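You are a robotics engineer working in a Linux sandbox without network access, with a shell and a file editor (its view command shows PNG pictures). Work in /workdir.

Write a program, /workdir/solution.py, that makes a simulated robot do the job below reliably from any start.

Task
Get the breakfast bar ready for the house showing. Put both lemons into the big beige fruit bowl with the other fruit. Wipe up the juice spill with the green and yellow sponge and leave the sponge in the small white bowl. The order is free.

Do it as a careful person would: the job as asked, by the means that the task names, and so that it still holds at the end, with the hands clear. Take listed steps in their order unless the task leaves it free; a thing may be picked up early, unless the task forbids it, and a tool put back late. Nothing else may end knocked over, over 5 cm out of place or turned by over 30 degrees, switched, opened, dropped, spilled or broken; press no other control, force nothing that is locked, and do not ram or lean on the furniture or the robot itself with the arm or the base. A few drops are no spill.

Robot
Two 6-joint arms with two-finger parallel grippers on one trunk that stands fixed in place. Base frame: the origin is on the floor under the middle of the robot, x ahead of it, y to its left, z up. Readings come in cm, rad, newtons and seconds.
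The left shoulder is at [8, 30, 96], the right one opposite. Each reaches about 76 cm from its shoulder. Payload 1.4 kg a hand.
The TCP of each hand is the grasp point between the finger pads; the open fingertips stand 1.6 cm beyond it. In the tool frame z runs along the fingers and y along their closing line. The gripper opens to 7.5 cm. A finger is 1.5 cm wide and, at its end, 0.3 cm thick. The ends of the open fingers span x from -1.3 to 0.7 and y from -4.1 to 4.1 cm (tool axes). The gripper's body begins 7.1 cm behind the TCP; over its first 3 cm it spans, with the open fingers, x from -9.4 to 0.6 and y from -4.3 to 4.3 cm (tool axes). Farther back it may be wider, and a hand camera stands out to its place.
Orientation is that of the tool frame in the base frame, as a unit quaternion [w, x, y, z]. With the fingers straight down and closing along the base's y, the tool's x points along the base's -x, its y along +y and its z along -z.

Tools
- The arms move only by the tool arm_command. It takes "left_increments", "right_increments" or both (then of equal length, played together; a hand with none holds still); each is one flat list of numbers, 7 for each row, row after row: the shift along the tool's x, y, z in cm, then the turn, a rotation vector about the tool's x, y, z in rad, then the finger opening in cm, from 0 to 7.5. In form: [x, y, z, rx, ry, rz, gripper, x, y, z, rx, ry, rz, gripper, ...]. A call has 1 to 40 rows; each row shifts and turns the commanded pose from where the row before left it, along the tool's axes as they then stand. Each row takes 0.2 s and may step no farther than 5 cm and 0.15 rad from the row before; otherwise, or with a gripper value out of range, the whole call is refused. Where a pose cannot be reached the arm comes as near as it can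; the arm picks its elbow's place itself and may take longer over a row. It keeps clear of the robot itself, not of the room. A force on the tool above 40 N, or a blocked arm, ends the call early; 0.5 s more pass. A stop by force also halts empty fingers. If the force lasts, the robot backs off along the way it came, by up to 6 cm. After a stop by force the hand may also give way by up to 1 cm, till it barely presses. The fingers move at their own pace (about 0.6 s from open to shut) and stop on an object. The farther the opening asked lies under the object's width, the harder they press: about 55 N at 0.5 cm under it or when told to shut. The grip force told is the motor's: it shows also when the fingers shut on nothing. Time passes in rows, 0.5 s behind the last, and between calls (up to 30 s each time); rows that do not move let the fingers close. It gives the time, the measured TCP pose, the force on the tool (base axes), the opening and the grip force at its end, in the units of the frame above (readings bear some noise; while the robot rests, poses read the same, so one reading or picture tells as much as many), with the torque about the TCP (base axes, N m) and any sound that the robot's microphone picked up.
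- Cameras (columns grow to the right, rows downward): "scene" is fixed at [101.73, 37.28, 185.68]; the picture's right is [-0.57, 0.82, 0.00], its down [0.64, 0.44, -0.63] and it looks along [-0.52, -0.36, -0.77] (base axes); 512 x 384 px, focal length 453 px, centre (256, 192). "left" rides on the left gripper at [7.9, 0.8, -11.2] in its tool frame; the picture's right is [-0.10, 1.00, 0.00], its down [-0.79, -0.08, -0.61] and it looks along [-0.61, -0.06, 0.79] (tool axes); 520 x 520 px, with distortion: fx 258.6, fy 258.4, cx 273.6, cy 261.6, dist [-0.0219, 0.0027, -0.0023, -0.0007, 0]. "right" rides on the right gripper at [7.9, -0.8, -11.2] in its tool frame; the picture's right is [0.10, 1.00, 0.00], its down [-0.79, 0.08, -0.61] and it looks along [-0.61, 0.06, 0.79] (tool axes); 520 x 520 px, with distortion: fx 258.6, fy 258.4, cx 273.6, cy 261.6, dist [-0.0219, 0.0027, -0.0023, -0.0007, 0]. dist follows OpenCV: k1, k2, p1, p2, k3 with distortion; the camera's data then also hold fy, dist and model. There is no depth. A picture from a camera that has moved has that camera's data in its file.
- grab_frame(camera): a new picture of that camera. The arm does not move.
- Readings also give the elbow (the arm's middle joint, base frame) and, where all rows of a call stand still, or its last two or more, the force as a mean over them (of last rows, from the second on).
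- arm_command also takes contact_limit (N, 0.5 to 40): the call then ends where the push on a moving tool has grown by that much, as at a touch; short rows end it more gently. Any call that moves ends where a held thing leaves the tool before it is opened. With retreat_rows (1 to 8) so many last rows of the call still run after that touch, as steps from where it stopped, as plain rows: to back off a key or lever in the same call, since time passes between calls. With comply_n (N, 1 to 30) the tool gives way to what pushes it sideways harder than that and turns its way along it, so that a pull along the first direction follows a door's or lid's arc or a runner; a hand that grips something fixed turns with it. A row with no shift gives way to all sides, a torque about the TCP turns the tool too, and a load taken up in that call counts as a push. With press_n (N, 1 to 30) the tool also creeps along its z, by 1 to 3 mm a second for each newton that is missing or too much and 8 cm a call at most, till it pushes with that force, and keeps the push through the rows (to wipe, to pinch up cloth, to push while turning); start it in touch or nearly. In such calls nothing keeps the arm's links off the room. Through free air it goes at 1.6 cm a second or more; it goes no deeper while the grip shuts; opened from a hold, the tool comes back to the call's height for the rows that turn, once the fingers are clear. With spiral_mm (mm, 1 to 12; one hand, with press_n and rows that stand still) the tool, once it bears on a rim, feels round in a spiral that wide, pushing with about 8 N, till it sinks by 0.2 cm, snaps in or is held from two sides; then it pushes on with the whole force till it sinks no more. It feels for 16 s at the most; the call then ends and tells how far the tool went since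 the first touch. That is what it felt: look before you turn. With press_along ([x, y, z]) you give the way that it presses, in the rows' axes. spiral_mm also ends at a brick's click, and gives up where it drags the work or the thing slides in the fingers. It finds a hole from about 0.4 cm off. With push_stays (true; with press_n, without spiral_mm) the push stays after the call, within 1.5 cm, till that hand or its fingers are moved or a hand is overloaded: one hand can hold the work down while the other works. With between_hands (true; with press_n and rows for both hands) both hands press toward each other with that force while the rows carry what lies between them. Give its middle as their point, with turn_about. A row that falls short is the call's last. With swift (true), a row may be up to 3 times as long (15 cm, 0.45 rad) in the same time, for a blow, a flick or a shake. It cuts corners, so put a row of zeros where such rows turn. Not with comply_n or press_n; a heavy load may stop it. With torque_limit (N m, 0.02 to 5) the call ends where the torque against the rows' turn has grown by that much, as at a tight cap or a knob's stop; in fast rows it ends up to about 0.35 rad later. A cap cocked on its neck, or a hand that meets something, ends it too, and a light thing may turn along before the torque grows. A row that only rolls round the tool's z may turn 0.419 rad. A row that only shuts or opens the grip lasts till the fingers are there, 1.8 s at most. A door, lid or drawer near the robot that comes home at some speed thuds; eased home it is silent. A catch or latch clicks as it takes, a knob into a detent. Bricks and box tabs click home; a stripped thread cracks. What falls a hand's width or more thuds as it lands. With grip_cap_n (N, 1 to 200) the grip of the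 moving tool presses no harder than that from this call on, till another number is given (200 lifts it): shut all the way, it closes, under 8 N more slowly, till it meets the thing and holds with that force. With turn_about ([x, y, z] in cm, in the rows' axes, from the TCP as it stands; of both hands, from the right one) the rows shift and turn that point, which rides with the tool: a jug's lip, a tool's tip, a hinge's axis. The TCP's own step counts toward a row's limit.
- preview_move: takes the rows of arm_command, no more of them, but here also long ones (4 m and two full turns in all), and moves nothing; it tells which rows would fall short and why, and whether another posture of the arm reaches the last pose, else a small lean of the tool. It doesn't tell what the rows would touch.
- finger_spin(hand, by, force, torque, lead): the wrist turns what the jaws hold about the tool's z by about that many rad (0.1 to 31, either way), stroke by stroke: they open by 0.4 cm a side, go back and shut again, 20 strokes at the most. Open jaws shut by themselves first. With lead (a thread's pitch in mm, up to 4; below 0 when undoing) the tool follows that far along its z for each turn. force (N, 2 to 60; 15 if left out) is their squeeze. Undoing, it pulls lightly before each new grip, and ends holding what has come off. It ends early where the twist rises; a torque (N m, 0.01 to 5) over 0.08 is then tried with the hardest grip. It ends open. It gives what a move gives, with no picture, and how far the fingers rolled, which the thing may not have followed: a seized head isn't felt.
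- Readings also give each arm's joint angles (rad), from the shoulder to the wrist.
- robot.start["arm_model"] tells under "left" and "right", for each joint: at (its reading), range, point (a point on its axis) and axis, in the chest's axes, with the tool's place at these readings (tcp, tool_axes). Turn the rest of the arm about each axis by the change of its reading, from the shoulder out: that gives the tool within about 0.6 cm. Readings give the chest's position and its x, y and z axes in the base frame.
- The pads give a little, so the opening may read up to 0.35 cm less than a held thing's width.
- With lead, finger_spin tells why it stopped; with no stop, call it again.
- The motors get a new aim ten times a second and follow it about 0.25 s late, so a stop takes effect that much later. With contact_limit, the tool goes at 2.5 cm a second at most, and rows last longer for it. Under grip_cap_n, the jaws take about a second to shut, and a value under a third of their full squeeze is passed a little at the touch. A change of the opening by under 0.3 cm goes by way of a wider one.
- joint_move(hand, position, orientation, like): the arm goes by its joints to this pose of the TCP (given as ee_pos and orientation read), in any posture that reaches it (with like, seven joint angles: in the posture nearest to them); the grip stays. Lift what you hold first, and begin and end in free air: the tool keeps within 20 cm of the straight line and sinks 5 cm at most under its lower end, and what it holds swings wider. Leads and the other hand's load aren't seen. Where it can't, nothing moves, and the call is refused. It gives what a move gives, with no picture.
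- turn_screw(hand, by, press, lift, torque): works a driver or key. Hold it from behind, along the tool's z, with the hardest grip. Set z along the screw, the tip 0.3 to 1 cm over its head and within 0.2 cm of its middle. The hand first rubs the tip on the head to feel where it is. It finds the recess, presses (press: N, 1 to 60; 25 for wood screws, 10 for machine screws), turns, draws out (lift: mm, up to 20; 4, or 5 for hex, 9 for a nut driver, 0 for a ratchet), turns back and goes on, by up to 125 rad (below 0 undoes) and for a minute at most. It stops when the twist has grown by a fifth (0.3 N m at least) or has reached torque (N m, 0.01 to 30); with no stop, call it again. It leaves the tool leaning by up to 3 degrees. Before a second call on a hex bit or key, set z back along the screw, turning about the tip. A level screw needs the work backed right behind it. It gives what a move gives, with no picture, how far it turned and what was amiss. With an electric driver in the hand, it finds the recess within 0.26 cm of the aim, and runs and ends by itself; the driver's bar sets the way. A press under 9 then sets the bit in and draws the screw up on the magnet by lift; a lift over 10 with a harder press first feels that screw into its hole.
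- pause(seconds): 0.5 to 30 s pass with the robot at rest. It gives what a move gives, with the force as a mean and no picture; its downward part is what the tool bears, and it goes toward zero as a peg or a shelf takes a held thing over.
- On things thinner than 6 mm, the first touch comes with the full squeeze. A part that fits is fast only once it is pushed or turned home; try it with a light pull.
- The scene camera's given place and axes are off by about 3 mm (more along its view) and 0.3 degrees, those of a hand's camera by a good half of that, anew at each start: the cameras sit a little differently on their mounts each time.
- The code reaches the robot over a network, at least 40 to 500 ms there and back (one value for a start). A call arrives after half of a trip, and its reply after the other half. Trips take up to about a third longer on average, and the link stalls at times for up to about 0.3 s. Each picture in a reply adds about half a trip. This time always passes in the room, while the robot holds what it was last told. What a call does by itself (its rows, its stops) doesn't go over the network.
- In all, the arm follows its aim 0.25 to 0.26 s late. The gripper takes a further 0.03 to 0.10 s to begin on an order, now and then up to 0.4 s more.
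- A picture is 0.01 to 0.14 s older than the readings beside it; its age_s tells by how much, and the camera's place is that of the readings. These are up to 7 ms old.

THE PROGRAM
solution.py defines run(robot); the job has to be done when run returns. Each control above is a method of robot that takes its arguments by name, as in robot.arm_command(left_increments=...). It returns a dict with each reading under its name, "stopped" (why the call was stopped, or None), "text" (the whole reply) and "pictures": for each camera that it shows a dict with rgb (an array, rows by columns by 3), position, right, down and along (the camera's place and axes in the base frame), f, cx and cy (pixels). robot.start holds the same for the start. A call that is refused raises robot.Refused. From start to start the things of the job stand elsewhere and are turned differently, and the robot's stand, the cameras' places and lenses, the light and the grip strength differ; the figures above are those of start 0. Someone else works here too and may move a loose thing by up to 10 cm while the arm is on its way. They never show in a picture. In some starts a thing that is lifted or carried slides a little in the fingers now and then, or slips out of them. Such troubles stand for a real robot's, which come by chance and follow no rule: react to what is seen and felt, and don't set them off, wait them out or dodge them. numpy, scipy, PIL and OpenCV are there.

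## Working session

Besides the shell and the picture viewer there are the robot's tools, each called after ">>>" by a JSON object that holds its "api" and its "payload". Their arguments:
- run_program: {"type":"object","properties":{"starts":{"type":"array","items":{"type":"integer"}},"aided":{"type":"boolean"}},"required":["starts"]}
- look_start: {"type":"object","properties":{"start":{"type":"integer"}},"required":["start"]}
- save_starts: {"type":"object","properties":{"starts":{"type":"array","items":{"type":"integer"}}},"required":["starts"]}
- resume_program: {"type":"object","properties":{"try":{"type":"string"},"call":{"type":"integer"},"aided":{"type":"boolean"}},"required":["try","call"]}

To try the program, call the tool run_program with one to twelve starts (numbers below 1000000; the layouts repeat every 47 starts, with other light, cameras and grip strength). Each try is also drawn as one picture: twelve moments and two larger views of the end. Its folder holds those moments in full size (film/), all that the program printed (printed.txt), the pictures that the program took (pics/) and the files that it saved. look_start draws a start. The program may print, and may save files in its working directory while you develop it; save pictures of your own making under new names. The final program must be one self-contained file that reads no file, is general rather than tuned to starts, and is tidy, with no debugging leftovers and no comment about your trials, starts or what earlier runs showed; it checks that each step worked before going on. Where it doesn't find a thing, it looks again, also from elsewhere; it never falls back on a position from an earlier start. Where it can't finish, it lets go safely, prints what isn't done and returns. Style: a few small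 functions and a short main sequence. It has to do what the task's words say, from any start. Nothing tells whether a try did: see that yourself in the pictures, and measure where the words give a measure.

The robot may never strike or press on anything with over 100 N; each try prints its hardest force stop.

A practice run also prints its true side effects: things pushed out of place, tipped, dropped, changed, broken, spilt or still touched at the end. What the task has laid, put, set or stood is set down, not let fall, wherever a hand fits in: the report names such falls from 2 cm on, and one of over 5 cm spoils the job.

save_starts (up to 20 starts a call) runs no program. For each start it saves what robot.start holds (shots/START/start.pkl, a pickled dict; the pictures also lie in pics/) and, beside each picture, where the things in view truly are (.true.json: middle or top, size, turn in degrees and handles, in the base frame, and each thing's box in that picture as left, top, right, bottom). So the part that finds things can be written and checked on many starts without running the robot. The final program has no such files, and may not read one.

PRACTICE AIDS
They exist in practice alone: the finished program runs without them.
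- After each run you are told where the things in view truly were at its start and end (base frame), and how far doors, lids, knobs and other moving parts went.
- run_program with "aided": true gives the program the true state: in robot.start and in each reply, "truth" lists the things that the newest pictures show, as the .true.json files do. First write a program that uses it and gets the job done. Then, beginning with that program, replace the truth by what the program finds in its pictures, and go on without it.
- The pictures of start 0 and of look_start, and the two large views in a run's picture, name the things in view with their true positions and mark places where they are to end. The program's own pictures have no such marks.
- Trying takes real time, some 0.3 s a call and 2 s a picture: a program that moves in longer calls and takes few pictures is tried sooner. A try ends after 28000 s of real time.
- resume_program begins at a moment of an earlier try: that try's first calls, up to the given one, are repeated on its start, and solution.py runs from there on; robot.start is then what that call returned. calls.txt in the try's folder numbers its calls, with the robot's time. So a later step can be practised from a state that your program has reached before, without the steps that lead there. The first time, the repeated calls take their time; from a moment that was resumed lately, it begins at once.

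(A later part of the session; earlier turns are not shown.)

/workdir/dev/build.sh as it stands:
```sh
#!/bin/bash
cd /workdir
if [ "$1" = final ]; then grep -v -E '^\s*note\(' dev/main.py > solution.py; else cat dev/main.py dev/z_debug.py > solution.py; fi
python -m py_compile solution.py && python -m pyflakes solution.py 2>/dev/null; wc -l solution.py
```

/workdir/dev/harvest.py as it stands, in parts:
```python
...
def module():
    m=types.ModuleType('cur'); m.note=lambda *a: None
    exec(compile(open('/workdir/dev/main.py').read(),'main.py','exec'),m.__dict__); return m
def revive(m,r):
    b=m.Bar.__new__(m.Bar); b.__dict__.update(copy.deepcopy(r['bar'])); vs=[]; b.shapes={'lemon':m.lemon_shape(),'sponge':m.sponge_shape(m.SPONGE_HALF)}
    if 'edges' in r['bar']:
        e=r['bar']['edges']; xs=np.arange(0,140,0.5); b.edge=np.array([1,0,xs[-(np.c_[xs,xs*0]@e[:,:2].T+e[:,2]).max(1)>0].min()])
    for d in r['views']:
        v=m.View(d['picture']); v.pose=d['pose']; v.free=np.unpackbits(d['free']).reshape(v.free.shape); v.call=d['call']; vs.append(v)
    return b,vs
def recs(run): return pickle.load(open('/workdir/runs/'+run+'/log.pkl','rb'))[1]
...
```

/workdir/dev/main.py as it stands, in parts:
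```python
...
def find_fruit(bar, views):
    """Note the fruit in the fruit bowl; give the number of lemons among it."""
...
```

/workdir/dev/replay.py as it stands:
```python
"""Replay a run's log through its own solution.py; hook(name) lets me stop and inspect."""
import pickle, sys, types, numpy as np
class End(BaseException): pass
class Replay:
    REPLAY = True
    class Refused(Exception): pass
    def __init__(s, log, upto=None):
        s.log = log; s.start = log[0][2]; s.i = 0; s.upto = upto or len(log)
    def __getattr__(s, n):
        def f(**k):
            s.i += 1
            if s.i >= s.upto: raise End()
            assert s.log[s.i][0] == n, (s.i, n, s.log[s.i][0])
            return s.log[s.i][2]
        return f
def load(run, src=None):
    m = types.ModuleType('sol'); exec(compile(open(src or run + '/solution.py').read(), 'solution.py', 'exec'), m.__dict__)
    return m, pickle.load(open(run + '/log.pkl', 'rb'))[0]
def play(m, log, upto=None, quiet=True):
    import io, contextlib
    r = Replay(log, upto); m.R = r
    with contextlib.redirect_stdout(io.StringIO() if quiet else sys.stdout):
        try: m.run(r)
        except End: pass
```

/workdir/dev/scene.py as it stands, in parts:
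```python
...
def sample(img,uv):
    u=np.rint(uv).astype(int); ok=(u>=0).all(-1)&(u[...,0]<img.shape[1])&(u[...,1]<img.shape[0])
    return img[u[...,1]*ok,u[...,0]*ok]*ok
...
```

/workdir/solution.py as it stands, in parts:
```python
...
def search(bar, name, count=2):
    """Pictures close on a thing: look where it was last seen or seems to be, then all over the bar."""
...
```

View /tmp/m.png

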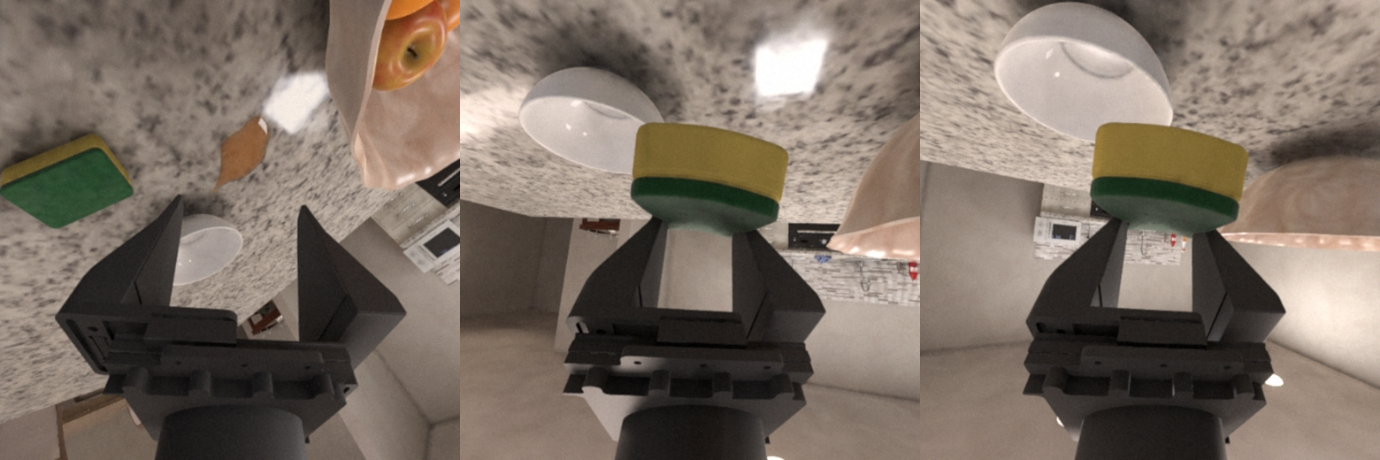

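```bash
cd /workdir; cat dev/harvest.py | head -90; cat /tmp/ph.py | head -50
```

```text
"""Replay a run and store the inputs of the finders for offline work."""
import sys; sys.path.insert(0,'/workdir/dev')
from replay import *
import copy, time
def harvest(run):
    m,log=load('/workdir/runs/'+run)
    rec=[]; B=[]
    init=m.Bar.__init__
    def bi(s,r): init(s,r); B.append(s)
    m.Bar.__init__=bi
    vi=m.View.__init__
    def v_init(s,p): vi(s,p); s.call=m.R.i; s.picture=p
    m.View.__init__=v_init
    def snap():
        b=B[0]; return dict(dishes=dict(b.dishes),edges=b.edges,fruit=b.fruit.copy(),spill=b.spill.copy(),held=b.arm.held and b.arm.held.name,tool=b.arm.tool(),loose=copy.deepcopy(b.loose),truth=log[m.R.i][2].get('truth'),call=m.R.i)
    def sv(vs): return [dict(picture=v.picture,pose=v.pose.copy(),free=np.packbits(v.free),call=v.call) for v in vs]
    def wrap(name,vi):
        f0=getattr(m,name)
        def f(*a,**k):
            s=snap(); r=f0(*a,**k)
            rec.append(dict(fn=name,views=sv(a[vi]),args=[getattr(x,'name',x) for x in a[vi+1:]],result=r,bar=s,fruit=B[0].fruit.copy(),run=run)); return r
        setattr(m,name,f)
    for n,i in (('find_rim',0),('fit_outline',1),('find_lemons',1),('find_sponge',1),('wet_points',1),('find_fruit',1)): wrap(n,i)
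    play(m,log)
    pickle.dump(rec,open('/workdir/runs/'+run+'/rec.pkl','wb'))
    print(run,len(rec),m.R.i,len(log))
def module():
    m=types.ModuleType('cur'); m.note=lambda *a: None
    exec(compile(open('/workdir/dev/main.py').read(),'main.py','exec'),m.__dict__); return m
def revive(m,r):
    b=m.Bar.__new__(m.Bar); b.__dict__.update(copy.deepcopy(r['bar'])); vs=[]; b.shapes={'lemon':m.lemon_shape(),'sponge':m.sponge_shape(m.SPONGE_HALF)}
    if 'edges' in r['bar']:
        e=r['bar']['edges']; xs=np.arange(0,140,0.5); b.edge=np.array([1,0,xs[-(np.c_[xs,xs*0]@e[:,:2].T+e[:,2]).max(1)>0].min()])
    for d in r['views']:
        v=m.View(d['picture']); v.pose=d['pose']; v.free=np.unpackbits(d['free']).reshape(v.free.shape); v.call=d['call']; vs.append(v)
    return b,vs
def recs(run): return pickle.load(open('/workdir/runs/'+run+'/log.pkl','rb'))[1]
def logs(run): return pickle.load(open('/workdir/runs/'+run+'/log.pkl','rb'))[0]
def overlay(m,v,mask,pts=None):
    import cv2
    im=v.rgb.copy(); M=v.masks[mask]
    im[M&~m.ndimage.binary_erosion(M)]=(255,0,255)
    im[v.free==0]=im[v.free==0]*0.6
    if pts is not None:
        for p in v.project(np.reshape(pts,(-1,3))): cv2.circle(im,p.clip(-9,999).astype(int).tolist(),1,(0,0,255),-1)
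    out=np.zeros((520,520,3),np.uint8); out[:im.shape[0],:im.shape[1]]=im
    cv2.putText(out,str(v.call),(5,15),0,0.5,(0,255,255)); return out
def sheet(ims,cols,size=400,path='/tmp/m.png'):
    import cv2
    ims=[cv2.resize(i,(size,size),interpolation=cv2.INTER_AREA) for i in ims]
    ims+=[0*ims[0]]*(-len(ims)%cols)
    cv2.imwrite(path,np.vstack([np.hstack(ims[i:i+cols]) for i in range(0,len(ims),cols)])[...,::-1])
np.set_printoptions(precision=2,suppress=True,linewidth=200)
if __name__=='__main__':
    for r in sys.argv[1:]: harvest(r)
import sys; sys.path.insert(0,'/workdir/dev')
from harvest import *
import glob
from scipy.spatial.distance import cdist
m=module()
T=np.array([[-7.6,2.62,7.89],[6,5.03,7.46],[-8,-6.58,9.63],[1.2,-8.18,7.57],[-3.23,-2.63,5.28],[4.4,-1.78,5.19],[-4,9.02,9.25],[-0.8,4.22,5.19]])
src=open('/workdir/dev/main.py').read()
def piece(n): i=src.index('def '+n+'('); return src[i:src.index('\n\n\n',i)]
exec(piece('find_balls').replace("        unclaimed &= norm(np.cross(unit(middles - eyes), found[-1] - eyes), axis=-1) > 3.8\n",
"""        in_line = norm(np.cross(unit(middles - eyes), found[-1] - eyes), axis=-1) < 3.8
        unclaimed &= ~in_line
        scores -= PEN * (in_line & (norm(middles - eyes, axis=-1) < norm(found[-1] - eyes, axis=-1))).sum(0)
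"""),m.__dict__)
N=[]; m.note=lambda *a: N.append(a)
out=[]
for f in sorted(glob.glob('/workdir/runs/0[345]*/log.pkl'))[-72:][int(sys.argv[1])::2]:
    run=f.split('/')[-2]
    for k,r in enumerate([r for r in recs(run) if r['fn']=='find_fruit'][:3]):
        b,vs=revive(m,r)
        for pen in(0,0.05,0.1):
            m.PEN=pen; N.clear(); c=m.find_fruit(b,vs)
            B=[(a[2]-b.dishes['fruit bowl'],a[3]) for a in N if a[1]=='fruit']; d=cdist([p for p,s in B],T)
            out.append((run,k,pen,c,[a[3] for a in N if a[1]=='lemon'],[(p.round(1).tolist(),round(s,2)) for (p,s),x in zip(B,d.min(1)) if x>2.5],np.flatnonzero(d.min(0)>2.5).tolist(),[B[i][1] if d[i,j]<2.5 else 0 for j,i in enumerate(d.argmin(0))]))
pickle.dump(out,open('/tmp/ph%s.pkl'%sys.argv[1],'wb'))
```

```bash
cd /workdir; cat > /tmp/ph2.py <<'E'
import sys; sys.path.insert(0,'/workdir/dev')
from harvest import *
import glob
from scipy.spatial.distance import cdist
m=module()
T=np.array([[-7.6,2.62,7.89],[6,5.03,7.46],[-8,-6.58,9.63],[1.2,-8.18,7.57],[-3.23,-2.63,5.28],[4.4,-1.78,5.19],[-4,9.02,9.25],[-0.8,4.22,5.19]])
N=[]; m.note=lambda *a: N.append(a)
for run in sys.argv[1:]:
    for k,r in enumerate([r for r in recs(run) if r['fn']=='find_fruit']):
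        b,vs=revive(m,r); N.clear(); c=m.find_fruit(b,vs)
        B=[(a[2]-b.dishes['fruit bowl'],a[3]) for a in N if a[1]=='fruit']; d=cdist([p for p,s in B],T)
        print(run,k,c,'false',[(p.round(1).tolist(),round(s,2)) for (p,s),x in zip(B,d.min(1)) if x>2.5],'missed',np.flatnonzero(d.min(0)>2.5).tolist())
E
(python /tmp/ph2.py 053_start33 054_start590548 053_start223974 > /tmp/o1.txt 2>&1 &); python /tmp/ph2.py 054_start861123 054_start680736 036_start260077 035_start200838; sleep 5; cat /tmp/o1.txt
```

```text
054_start861123 0 0 false [] missed []
054_start861123 1 1 false [] missed []
054_start861123 2 2 false [] missed []
054_start680736 0 0 false [] missed []
054_start680736 1 1 false [] missed []
054_start680736 2 2 false [] missed []
036_start260077 0 0 false [] missed []
036_start260077 1 1 false [] missed []
036_start260077 2 2 false [] missed []
035_start200838 0 0 false [] missed []
035_start200838 1 1 false [] missed []
035_start200838 2 2 false [] missed []
053_start33 0 0 false [] missed []
053_start33 1 1 false [] missed []
053_start33 2 1 false [] missed [7]
053_start33 3 2 false [] missed []
054_start590548 0 0 false [] missed []
054_start590548 1 1 false [] missed []
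054_start590548 2 2 false [] missed []
053_start223974 0 0 false [] missed []
053_start223974 1 1 false [] missed []
053_start223974 2 2 false [] missed []
```

```bash
cd /workdir; dev/build.sh; cp dev/main.py dev/old/main_055.py
```

```text
1273 solution.py
```

>>> {"api": "run_program", "payload": {"starts": [326249,312761,90969,768057,850044,702091,925201,144817,839620,528482,799017,456342]}}

```text
start 326249: the program ran to its end; ended at 438 s after 261 calls; force stops 0; side effects: none; picture: runs/055_start326249/film.png
truly, at the start (base frame, cm): lemon middle [45.2, 33.7, 96.2], turned 63.0 degrees; fruit bowl middle [57.0, 1.0, 100.5], turned 90.0 degrees; lemon middle [54.5, 31.8, 95.8], turned 140.0 degrees; sponge middle [37.3, -23.2, 94.1]; cereal bowl middle [53.7, -47.3, 95.9], turned -103.0 degrees; side plate middle [51.0, 31.0, 93.5], turned 90.0 degrees
truly, at the end (base frame, cm): lemon middle [46.5, 8.4, 104.2], turned 25.0 degrees; fruit bowl middle [57.0, 1.0, 100.5], turned 90.0 degrees; lemon middle [44.8, -0.6, 103.2], turned 127.0 degrees; sponge middle [53.8, -47.3, 96.5]; cereal bowl middle [53.7, -47.3, 95.9], turned -103.0 degrees; side plate middle [51.0, 31.0, 93.5], turned 90.0 degrees; orange middle [52.9, 10.1, 101.6], turned -52.0 degrees; orange middle [49.2, -5.6, 101.7], turned 21.0 degrees; apple middle [49.4, 3.7, 100.0], turned -153.0 degrees; orange middle [56.0, 5.4, 97.7], turned 89.0 degrees; apple middle [58.0, -6.9, 99.6], turned -101.0 degrees; orange middle [53.5, -1.6, 97.5], turned 132.0 degrees

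start 312761: the program ran to its end; ended at 431 s after 266 calls; force stops 0; side effects: none; picture: runs/055_start312761/film.png
truly, at the start (base frame, cm): lemon middle [55.2, 33.7, 96.2], turned 63.0 degrees; fruit bowl middle [67.0, 1.0, 100.5], turned 90.0 degrees; lemon middle [64.5, 31.8, 95.8], turned 140.0 degrees; sponge middle [49.7, -23.5, 94.1]; cereal bowl middle [62.8, -45.9, 95.9], turned 119.0 degrees; side plate middle [61.0, 31.0, 93.5], turned 90.0 degrees; orange middle [59.2, -5.5, 101.8], turned 22.0 degrees; orange middle [62.8, 10.1, 101.6], turned -53.0 degrees; apple middle [59.3, 3.7, 100.0], turned -152.0 degrees; orange middle [65.9, 5.4, 97.7], turned 90.0 degrees; orange middle [63.5, -1.5, 97.5], turned 132.0 degrees
truly, at the end (base frame, cm): lemon middle [55.0, -0.7, 103.2], turned 20.0 degrees; fruit bowl middle [67.0, 1.0, 100.5], turned 90.0 degrees; lemon middle [57.2, 7.9, 104.9], turned 70.0 degrees; sponge middle [62.8, -45.9, 96.5]; cereal bowl middle [62.8, -45.9, 95.9], turned 119.0 degrees; side plate middle [61.0, 31.0, 93.5], turned 90.0 degrees; orange middle [62.9, 10.1, 101.6], turned -53.0 degrees; orange middle [59.2, -5.6, 101.7], turned 21.0 degrees

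start 90969: the program ran to its end; ended at 436 s after 272 calls; force stops 0; side effects: none; picture: runs/055_start90969/film.png
truly, at the start (base frame, cm): lemon middle [55.2, 38.7, 96.2], turned 63.0 degrees; fruit bowl middle [67.0, 6.0, 100.5], turned 90.0 degrees; lemon middle [64.5, 36.8, 95.8], turned 140.0 degrees; sponge middle [49.8, -24.2, 94.1]; cereal bowl middle [62.0, -42.0, 95.9], turned 149.0 degrees; side plate middle [61.0, 36.0, 93.5], turned 90.0 degrees; orange middle [59.2, -0.5, 101.8], turned 22.0 degrees
truly, at the end (base frame, cm): lemon middle [56.6, 13.3, 104.4], turned 45.0 degrees; fruit bowl middle [67.0, 6.0, 100.5], turned 90.0 degrees; lemon middle [54.9, 4.3, 103.5], turned 115.0 degrees; sponge middle [62.2, -41.8, 96.5]; cereal bowl middle [62.0, -42.0, 95.9], turned 149.0 degrees; side plate middle [61.0, 36.0, 93.5], turned 90.0 degrees; orange middle [63.0, 15.2, 101.6], turned -50.0 degrees; apple middle [59.4, 8.8, 100.0], turned -153.0 degrees

start 768057: the program ran to its end; ended at 546 s after 292 calls; force stops 0; side effects: none; picture: runs/055_start768057/film.png
truly, at the start (base frame, cm): lemon middle [55.2, 33.7, 96.2], turned 63.0 degrees; fruit bowl middle [67.0, 1.0, 100.5], turned 90.0 degrees; lemon middle [64.5, 31.8, 95.8], turned 140.0 degrees; sponge middle [51.7, -25.1, 94.1]; cereal bowl middle [53.0, -42.1, 95.9], turned -171.0 degrees; side plate middle [61.0, 31.0, 93.5], turned 90.0 degrees; orange middle [59.2, -5.5, 101.8], turned 22.0 degrees; orange middle [62.8, 10.1, 101.6], turned -53.0 degrees; apple middle [59.3, 3.7, 100.0], turned -152.0 degrees; orange middle [65.9, 5.4, 97.7], turned 90.0 degrees; orange middle [63.5, -1.5, 97.5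], turned 132.0 degrees
truly, at the end (base frame, cm): lemon middle [56.5, 8.2, 104.1], turned 59.0 degrees; fruit bowl middle [67.0, 1.0, 100.5], turned 90.0 degrees; lemon middle [55.2, -0.2, 103.0], turned 102.0 degrees; sponge middle [53.2, -42.1, 96.5]; cereal bowl middle [53.0, -42.1, 95.9], turned -171.0 degrees; side plate middle [61.0, 31.0, 93.5], turned 90.0 degrees; orange middle [63.3, 10.3, 101.6], turned -49.0 degrees; orange middle [59.3, -5.6, 101.7], turned 21.0 degrees

start 850044: the program ran to its end; ended at 476 s after 260 calls; force stops 0; side effects: none; picture: runs/055_start850044/film.png
truly, at the start (base frame, cm): lemon middle [55.2, 38.7, 96.2], turned 63.0 degrees; fruit bowl middle [67.0, 6.0, 100.5], turned 90.0 degrees; lemon middle [64.5, 36.8, 95.8], turned 140.0 degrees; sponge middle [46.5, -19.4, 94.1]; cereal bowl middle [48.4, -38.2, 95.9], turned 13.0 degrees; side plate middle [61.0, 36.0, 93.5], turned 90.0 degrees; orange middle [59.2, -0.5, 101.8], turned 22.0 degrees
truly, at the end (base frame, cm): lemon middle [56.5, 13.3, 104.2], turned 45.0 degrees; fruit bowl middle [67.0, 6.0, 100.5], turned 90.0 degrees; lemon middle [55.0, 4.4, 103.4], turned 104.0 degrees; sponge middle [48.4, -38.2, 96.5]; cereal bowl middle [48.4, -38.2, 95.9], turned 13.0 degrees; side plate middle [61.0, 36.0, 93.5], turned 90.0 degrees; orange middle [63.0, 15.2, 101.6], turned -51.0 degrees; apple middle [59.4, 8.8, 100.0], turned -151.0 degrees

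start 702091: the program ran to its end; ended at 494 s after 251 calls; force stops 0; side effects: none; picture: runs/055_start702091/film.png
truly, at the start (base frame, cm): lemon middle [45.2, 43.7, 96.2], turned 63.0 degrees; fruit bowl middle [57.0, 11.0, 100.5], turned 90.0 degrees; lemon middle [54.5, 41.8, 95.8], turned 140.0 degrees; sponge middle [43.0, -13.0, 94.1]; cereal bowl middle [45.9, -40.7, 95.9], turned -175.0 degrees; side plate middle [51.0, 41.0, 93.5], turned 90.0 degrees; orange middle [52.8, 20.1, 101.6], turned -53.0 degrees; apple middle [49.3, 13.7, 100.0], turned -152.0 degrees; orange middle [55.9, 15.4, 97.7], turned 90.0 degrees
truly, at the end (base frame, cm): lemon middle [46.5, 18.4, 104.2], turned 19.0 degrees; fruit bowl middle [57.0, 11.0, 100.5], turned 90.0 degrees; lemon middle [57.1, 11.2, 102.5], turned 40.0 degrees; sponge middle [46.0, -40.7, 96.5]; cereal bowl middle [45.9, -40.7, 95.9], turned -175.0 degrees; side plate middle [51.0, 41.0, 93.5], turned 90.0 degrees; orange middle [53.0, 20.2, 101.6], turned -52.0 degrees; apple middle [49.4, 13.8, 100.0], turned -153.0 degrees; orange middle [56.0, 15.4, 97.7], turned 90.0 degrees; orange middle [49.2, 4.5, 101.8], turned 22.0 degrees; orange middle [53.5, 8.5, 97.5], turned 132.0 degrees; apple middle [63.0, 16.3, 99.4], turned -51.0 degrees; orange middle [60.8, 9.4, 97.6], turned 166.0 degrees; apple middle [57.9, 3.1, 99.6], turned -100.0 degrees

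start 925201: the program ran to its end; ended at 401 s after 262 calls; force stops 0; side effects: none; picture: runs/055_start925201/film.png
truly, at the start (base frame, cm): lemon middle [55.2, 43.7, 96.2], turned 63.0 degrees; fruit bowl middle [67.0, 11.0, 100.5], turned 90.0 degrees; lemon middle [64.5, 41.8, 95.8], turned 140.0 degrees; sponge middle [50.2, -23.1, 94.1]; cereal bowl middle [58.9, -42.7, 95.9], turned -134.0 degrees; side plate middle [61.0, 41.0, 93.5], turned 90.0 degrees
truly, at the end (base frame, cm): lemon middle [56.7, 18.5, 104.1], turned 52.0 degrees; fruit bowl middle [67.0, 11.0, 100.5], turned 90.0 degrees; lemon middle [55.1, 9.7, 102.9], turned 125.0 degrees; sponge middle [59.1, -42.7, 96.5]; cereal bowl middle [58.9, -42.7, 95.9], turned -134.0 degrees; side plate middle [61.0, 41.0, 93.5], turned 90.0 degrees; orange middle [63.3, 20.3, 101.6], turned -48.0 degrees; apple middle [59.6, 13.9, 99.9], turned -156.0 degrees; orange middle [66.0, 15.4, 97.7], turned 87.0 degrees; orange middle [59.2, 4.4, 101.7], turned 21.0 degrees

start 144817: the program ran to its end; ended at 411 s after 259 calls; force stops 0; side effects: none; picture: runs/055_start144817/film.png
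truly, at the start (base frame, cm): lemon middle [45.2, 53.7, 96.2], turned 63.0 degrees; fruit bowl middle [57.0, 21.0, 100.5], turned 90.0 degrees; lemon middle [54.5, 51.8, 95.8], turned 140.0 degrees; sponge middle [45.2, -6.9, 94.1]; cereal bowl middle [53.8, -30.0, 95.9], turned 133.0 degrees; side plate middle [51.0, 51.0, 93.5], turned 90.0 degrees; orange middle [52.8, 30.1, 101.6], turned -53.0 degrees; apple middle [49.3, 23.7, 100.0], turned -152.0 degrees; orange middle [55.9, 25.4, 97.7], turned 90.0 degrees
truly, at the end (base frame, cm): lemon middle [57.4, 25.7, 103.7], turned 114.0 degrees; fruit bowl middle [57.0, 21.0, 100.5], turned 90.0 degrees; lemon middle [46.6, 28.5, 104.1], turned 104.0 degrees; sponge middle [53.8, -29.8, 96.6]; cereal bowl middle [53.8, -30.0, 95.9], turned 133.0 degrees; apple middle [49.4, 23.8, 100.0], turned -153.0 degrees; orange middle [53.0, 30.2, 101.6], turned -51.0 degrees; orange middle [49.1, 14.5, 101.8], turned 22.0 degrees; orange middle [56.0, 25.4, 97.7], turned 90.0 degrees; side plate middle [51.0, 51.0, 93.5], turned 90.0 degrees; orange middle [53.5, 18.5, 97.5], turned 132.0 degrees; apple middle [63.0, 26.3, 99.4], turned -50.0 degrees; orange middle [60.8, 19.4, 97.6], turned 167.0 degrees; apple middle [57.9, 13.1, 99.6], turned -100.0 degrees

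start 839620: the program ran to its end; ended at 435 s after 273 calls; force stops 0; side effects: none; picture: runs/055_start839620/film.png
truly, at the start (base frame, cm): lemon middle [45.2, 43.7, 96.2], turned 63.0 degrees; fruit bowl middle [57.0, 11.0, 100.5], turned 90.0 degrees; lemon middle [54.5, 41.8, 95.8], turned 140.0 degrees; sponge middle [41.0, -13.4, 94.1]; cereal bowl middle [59.0, -33.6, 95.9], turned -47.0 degrees; side plate middle [51.0, 41.0, 93.5], turned 90.0 degrees; orange middle [52.8, 20.1, 101.6], turned -53.0 degrees; apple middle [49.3, 13.7, 100.0], turned -152.0 degrees
truly, at the end (base frame, cm): lemon middle [46.5, 18.4, 104.2], turned 32.0 degrees; fruit bowl middle [57.0, 11.0, 100.5], turned 90.0 degrees; lemon middle [45.0, 9.6, 103.0], turned 132.0 degrees; sponge middle [59.2, -33.7, 96.6]; cereal bowl middle [59.0, -33.6, 95.9], turned -47.0 degrees; side plate middle [51.0, 41.0, 93.5], turned 90.0 degrees; orange middle [53.0, 20.2, 101.6], turned -51.0 degrees; apple middle [49.4, 13.8, 100.0], turned -153.0 degrees; orange middle [56.0, 15.4, 97.7], turned 89.0 degrees; orange middle [49.2, 4.4, 101.8], turned 21.0 degrees; orange middle [53.5, 8.5, 97.5], turned 132.0 degrees; apple middle [63.0, 16.3, 99.4], turned -50.0 degrees; orange middle [60.8, 9.4, 97.6], turned 166.0 degrees

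start 528482: the program ran to its end; ended at 543 s after 266 calls; force stops 0; side effects: none; picture: runs/055_start528482/film.png
truly, at the start (base frame, cm): lemon middle [55.2, 33.7, 96.2], turned 63.0 degrees; fruit bowl middle [67.0, 1.0, 100.5], turned 90.0 degrees; lemon middle [64.5, 31.8, 95.8], turned 140.0 degrees; sponge middle [53.9, -24.8, 94.1]; cereal bowl middle [51.9, -38.6, 95.9], turned -12.0 degrees; side plate middle [61.0, 31.0, 93.5], turned 90.0 degrees; orange middle [59.2, -5.5, 101.8], turned 22.0 degrees; orange middle [62.8, 10.1, 101.6], turned -53.0 degrees; apple middle [59.3, 3.7, 100.0], turned -152.0 degrees; orange middle [65.9, 5.4, 97.7], turned 90.0 degrees
truly, at the end (base frame, cm): lemon middle [57.1, 8.1, 104.6], turned 78.0 degrees; fruit bowl middle [67.0, 1.0, 100.5], turned 90.0 degrees; lemon middle [55.4, -0.2, 103.1], turned 46.0 degrees; sponge middle [52.2, -38.8, 96.6]; cereal bowl middle [51.9, -38.6, 95.9], turned -12.0 degrees; side plate middle [61.0, 31.0, 93.5], turned 90.0 degrees; orange middle [59.4, -5.7, 101.8], turned 21.0 degrees; orange middle [63.3, 10.3, 101.6], turned -48.0 degrees

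start 799017: the program ran to its end; ended at 483 s after 280 calls; force stops 0; side effects: none; picture: runs/055_start799017/film.png
truly, at the start (base frame, cm): lemon middle [45.2, 43.7, 96.2], turned 63.0 degrees; fruit bowl middle [57.0, 11.0, 100.5], turned 90.0 degrees; lemon middle [54.5, 41.8, 95.8], turned 140.0 degrees; sponge middle [41.0, -15.1, 94.1]; cereal bowl middle [49.1, -39.8, 95.9], turned -154.0 degrees; side plate middle [51.0, 41.0, 93.5], turned 90.0 degrees; orange middle [52.8, 20.1, 101.6], turned -53.0 degrees; apple middle [49.3, 13.7, 100.0], turned -152.0 degrees
truly, at the end (base frame, cm): lemon middle [46.5, 18.4, 104.1], turned 33.0 degrees; fruit bowl middle [57.0, 11.0, 100.5], turned 90.0 degrees; lemon middle [44.9, 9.6, 103.0], turned 129.0 degrees; sponge middle [49.3, -39.8, 96.5]; cereal bowl middle [49.1, -39.8, 95.9], turned -154.0 degrees; side plate middle [51.0, 41.0, 93.5], turned 90.0 degrees; orange middle [53.1, 20.2, 101.6], turned -50.0 degrees; apple middle [49.4, 13.8, 100.0], turned -153.0 degrees; orange middle [56.0, 15.4, 97.7], turned 89.0 degrees; orange middle [49.2, 4.4, 101.8], turned 22.0 degrees; orange middle [53.5, 8.5, 97.5], turned 132.0 degrees; apple middle [63.0, 16.3, 99.4], turned -50.0 degrees; orange middle [60.8, 9.4, 97.6], turned 167.0 degrees; apple middle [57.9, 3.1, 99.6], turned -100.0 degrees

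start 456342: the program ran to its end; ended at 495 s after 260 calls; force stops 0; side effects: none; picture: runs/055_start456342/film.png
truly, at the start (base frame, cm): lemon middle [55.2, 28.7, 96.2], turned 63.0 degrees; fruit bowl middle [67.0, -4.0, 100.5], turned 90.0 degrees; lemon middle [64.5, 26.8, 95.8], turned 140.0 degrees; sponge middle [49.0, -29.7, 94.1]; cereal bowl middle [51.9, -48.5, 95.9], turned -135.0 degrees; side plate middle [61.0, 26.0, 93.5], turned 90.0 degrees; orange middle [59.2, -10.5, 101.8], turned 22.0 degrees; orange middle [63.5, -6.5, 97.5], turned 132.0 degrees; apple middle [59.3, -1.3, 100.0], turned -152.0 degrees; orange middle [62.8, 5.1, 101.6], turned -53.0 degrees; apple middle [67.9, -11.9, 99.6], turned -100.0 degrees
truly, at the end (base frame, cm): lemon middle [56.7, 3.3, 104.3], turned 67.0 degrees; fruit bowl middle [67.0, -4.0, 100.5], turned 90.0 degrees; lemon middle [55.4, -5.2, 103.4], turned 64.0 degrees; sponge middle [52.1, -48.6, 96.5]; cereal bowl middle [51.9, -48.5, 95.9], turned -135.0 degrees; side plate middle [61.0, 26.0, 93.5], turned 90.0 degrees; orange middle [59.3, -10.6, 101.7], turned 21.0 degrees
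```

```bash
cd /workdir; for d in runs/055_*; do echo $d $(grep -E "Trouble|NOT DONE|left over" $d/printed.txt|tr '\n' ';'); done; python dev/endview.py 055; echo; grep -h "^Trouble" runs/0[345]*/printed.txt | sort | uniq -c | sort -rn; grep -l -E "slipped|no longer" runs/0[2345]*/printed.txt | tr '\n' ' '
```

```text
runs/055_start144817 left over 0 4 0;
runs/055_start312761 left over 0 0 0;
runs/055_start326249 left over 0 0 0;
runs/055_start456342 left over 0 0 0;
runs/055_start528482 left over 0 0 0;
runs/055_start702091 left over 0 0 0;
runs/055_start768057 left over 0 4 4; left over 0 0 0;
runs/055_start799017 left over 0 10 4; left over 0 5 0;
runs/055_start839620 left over 0 2 2; left over 0 0 0;
runs/055_start850044 left over 0 0 0;
runs/055_start90969 left over 0 0 0;
runs/055_start925201 left over 0 2 0;

     12 Trouble: there is no room in the fruit bowl
      5 Trouble: the spill cannot be reached with this hold
      3 Trouble: the small bowl is no longer where it was
      3 Trouble: the lemon is no longer where it was
      1 Trouble: the sponge slipped out of the fingers
runs/020_start141/printed.txt runs/020_start143/printed.txt runs/020_start146/printed.txt runs/020_start149/printed.txt runs/020_start150/printed.txt runs/020_start153/printed.txt runs/020_start156/printed.txt runs/020_start160/printed.txt runs/021_start142/printed.txt runs/021_start144/printed.txt runs/021_start145/printed.txt runs/021_start147/printed.txt runs/021_start148/printed.txt runs/021_start151/printed.txt runs/021_start152/printed.txt runs/021_start154/printed.txt runs/021_start155/printed.txt runs/021_start157/printed.txt runs/024_start21/printed.txt runs/025_start68/printed.txt runs/032_start1505/printed.txt runs/032_start175667/printed.txt runs/040_start1613/printed.txt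 runs/042_start283249/printed.txt runs/044_start34/printed.txt runs/050_start32/printed.txt 
```

View /tmp/m.png

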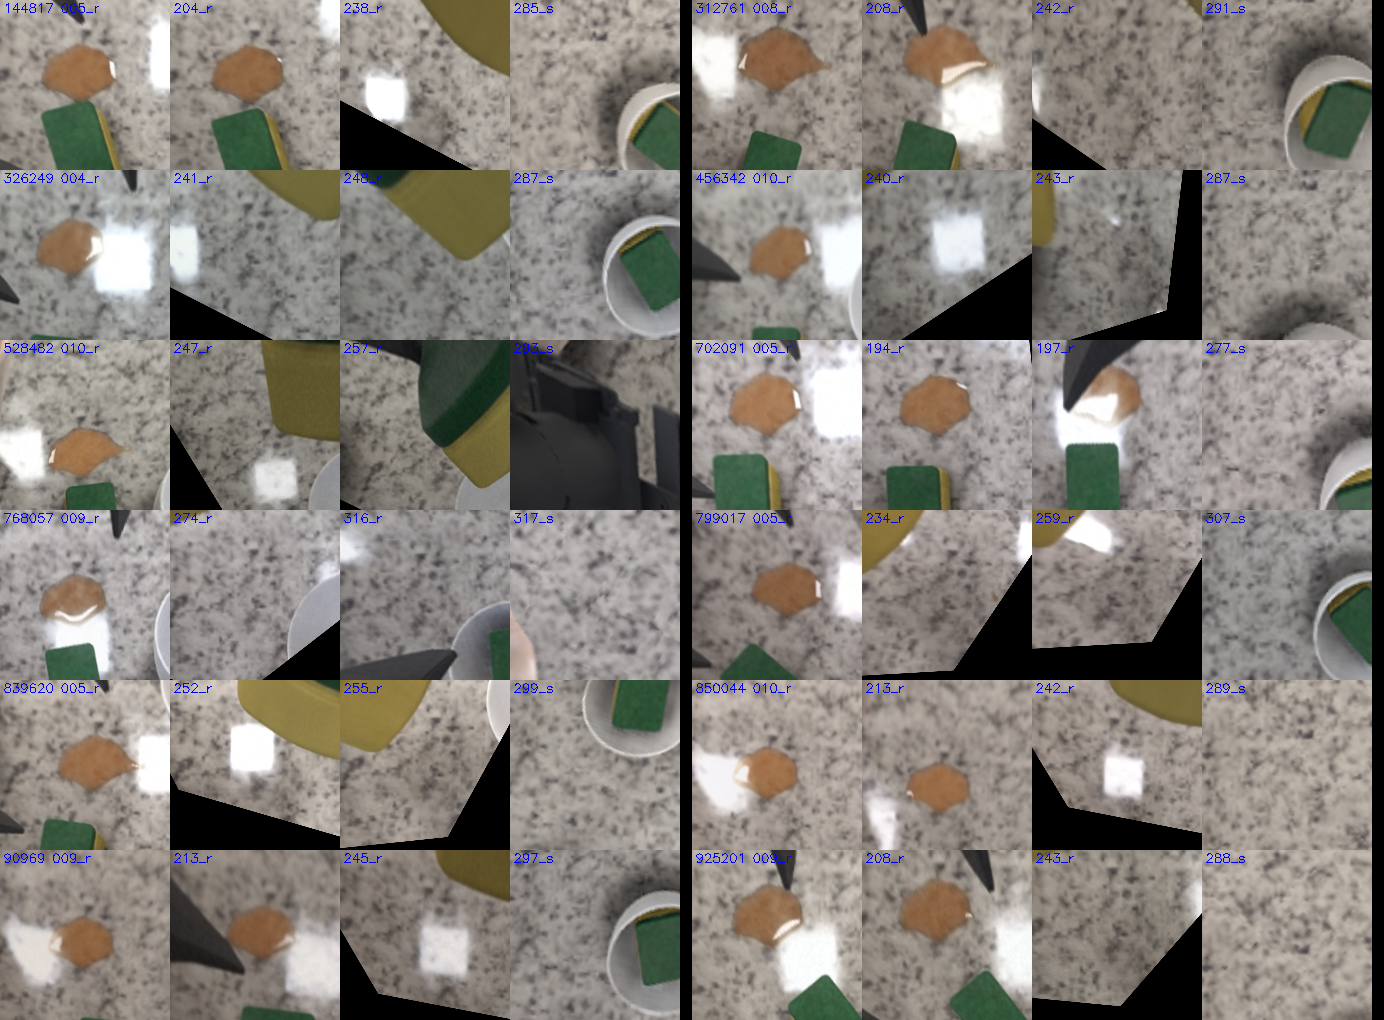

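```bash
cd /workdir; dev/build.sh final; grep -n -E "note\(|__import__|open\(|pickle|truth|imwrite|savez" solution.py; tail -42 solution.py; grep -n "#" solution.py | grep -v -- "-----"; python - <<'E'
import glob,re,random
tried=set(int(re.search(r'start(\d+)',d)[1]) for d in glob.glob('/workdir/runs/*start*'))
random.seed(56)
print([s for s in random.sample(range(3000,1000000),60) if s not in tried])
E
```

```text
1199 solution.py


def free_hands(bar):
    """Put back what a hand still holds, and draw both hands away from the things."""
    if bar.arm.held:
        set_down(bar.arm, bar.arm.taken_at)
    for arm in bar.arms:
        arm.park()
    return True


def persist(bar, step, rounds=12):
    """Repeat a step till it is done; after trouble the working hand first backs off."""
    troubled = False
    while rounds > 0:
        rounds -= 1
        try:
            if troubled:
                troubled = False
                with suppress(Trouble):
                    bar.arm.back_off()
            if step(bar):
                return True
        except (Trouble, bar.robot.Refused, ValueError, LookupError, cv2.error) as trouble:
            print("Trouble:", trouble)
            troubled = True
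            rounds -= 4 if isinstance(trouble, Missing) else 0
    return False


def run(robot):
    bar = Bar(robot)
    ready = persist(bar, get_ready, 3)
    lemons = ready and persist(bar, put_away_lemons)
    free = persist(bar, free_hands, 3)
    spill = ready and free and persist(bar, wipe_up_spill)
    sponge = ready and free and persist(bar, put_away_sponge)
    free = persist(bar, free_hands, 3)
    parts = {"both lemons in the fruit bowl": lemons, "spill wiped up": spill,
             "sponge in the small bowl": sponge, "hands clear": free}
    for part, done in parts.items():
        print("Done:" if done else "NOT DONE:", part)
22:# The bar's height and the sizes of the things; a dish is its wall as (radius, height).
30:FRUIT_GIVE = 0.3  # how far the fruit in the bowl may be nudged
33:POOR_HOLD = 4  # the cost of a wipe that misses a good part of the spill
35:# The arm's joints are base, shoulder, elbow, wrist pitch, wrist yaw and roll.
131:# What is picked up: its half sizes, points of its skin, balls that fill it, and the opening asked to hold it.
326:        self.laid = []  # where lemons were let go in the fruit bowl, the last one first
327:        self.wiped = []  # the spill as it was before each wipe
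328:        self.floor = TOP + 7  # the hands stay above this till the bar has been surveyed
389:        self.errors = np.zeros(18)  # joint offsets, base shift, camera shift on its mount, present joint play
392:        self.held = self.hold = self.taken_at = None  # a shape, its pose in the tool frame, the grasp's pose
662:    if norm(foot - known) > 2 or (len(views) > 2 and name != "fruit bowl"):  # few views or a wavy rim blur small shifts
709:    sight = unit(middle - views[0].eye) * (len(views) == 1)  # a single view tells little about depth
904:    sway = 1.4 if len(arm.bar.wiped) < 2 else 0  # room for the fingers to stray, given up for a stubborn rest
1094:# Each step looks at how things stand, and either says that it is done or does one round of work.
1128:        bar.fruit = bar.fruit[:0]  # a fruit that was misjudged must not block the next round too
[892520, 589946, 15054, 499680, 687827, 551698, 318769, 807949, 572089, 979190, 443994, 744695, 245154, 102099, 395888, 651246, 73985, 356744, 677464, 270848, 604670, 220282, 26484, 798917, 603546, 224155, 60073, 977817, 613272, 587041, 146469, 406336, 715935, 34819, 975983, 166191, 407154, 948739, 261651, 198623, 101559, 647782, 208493, 588801, 232367, 468703, 196665, 751223, 406699, 134776, 937863, 706296, 69447, 820968, 227931, 553860, 710947, 192234, 202312, 187211]
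```

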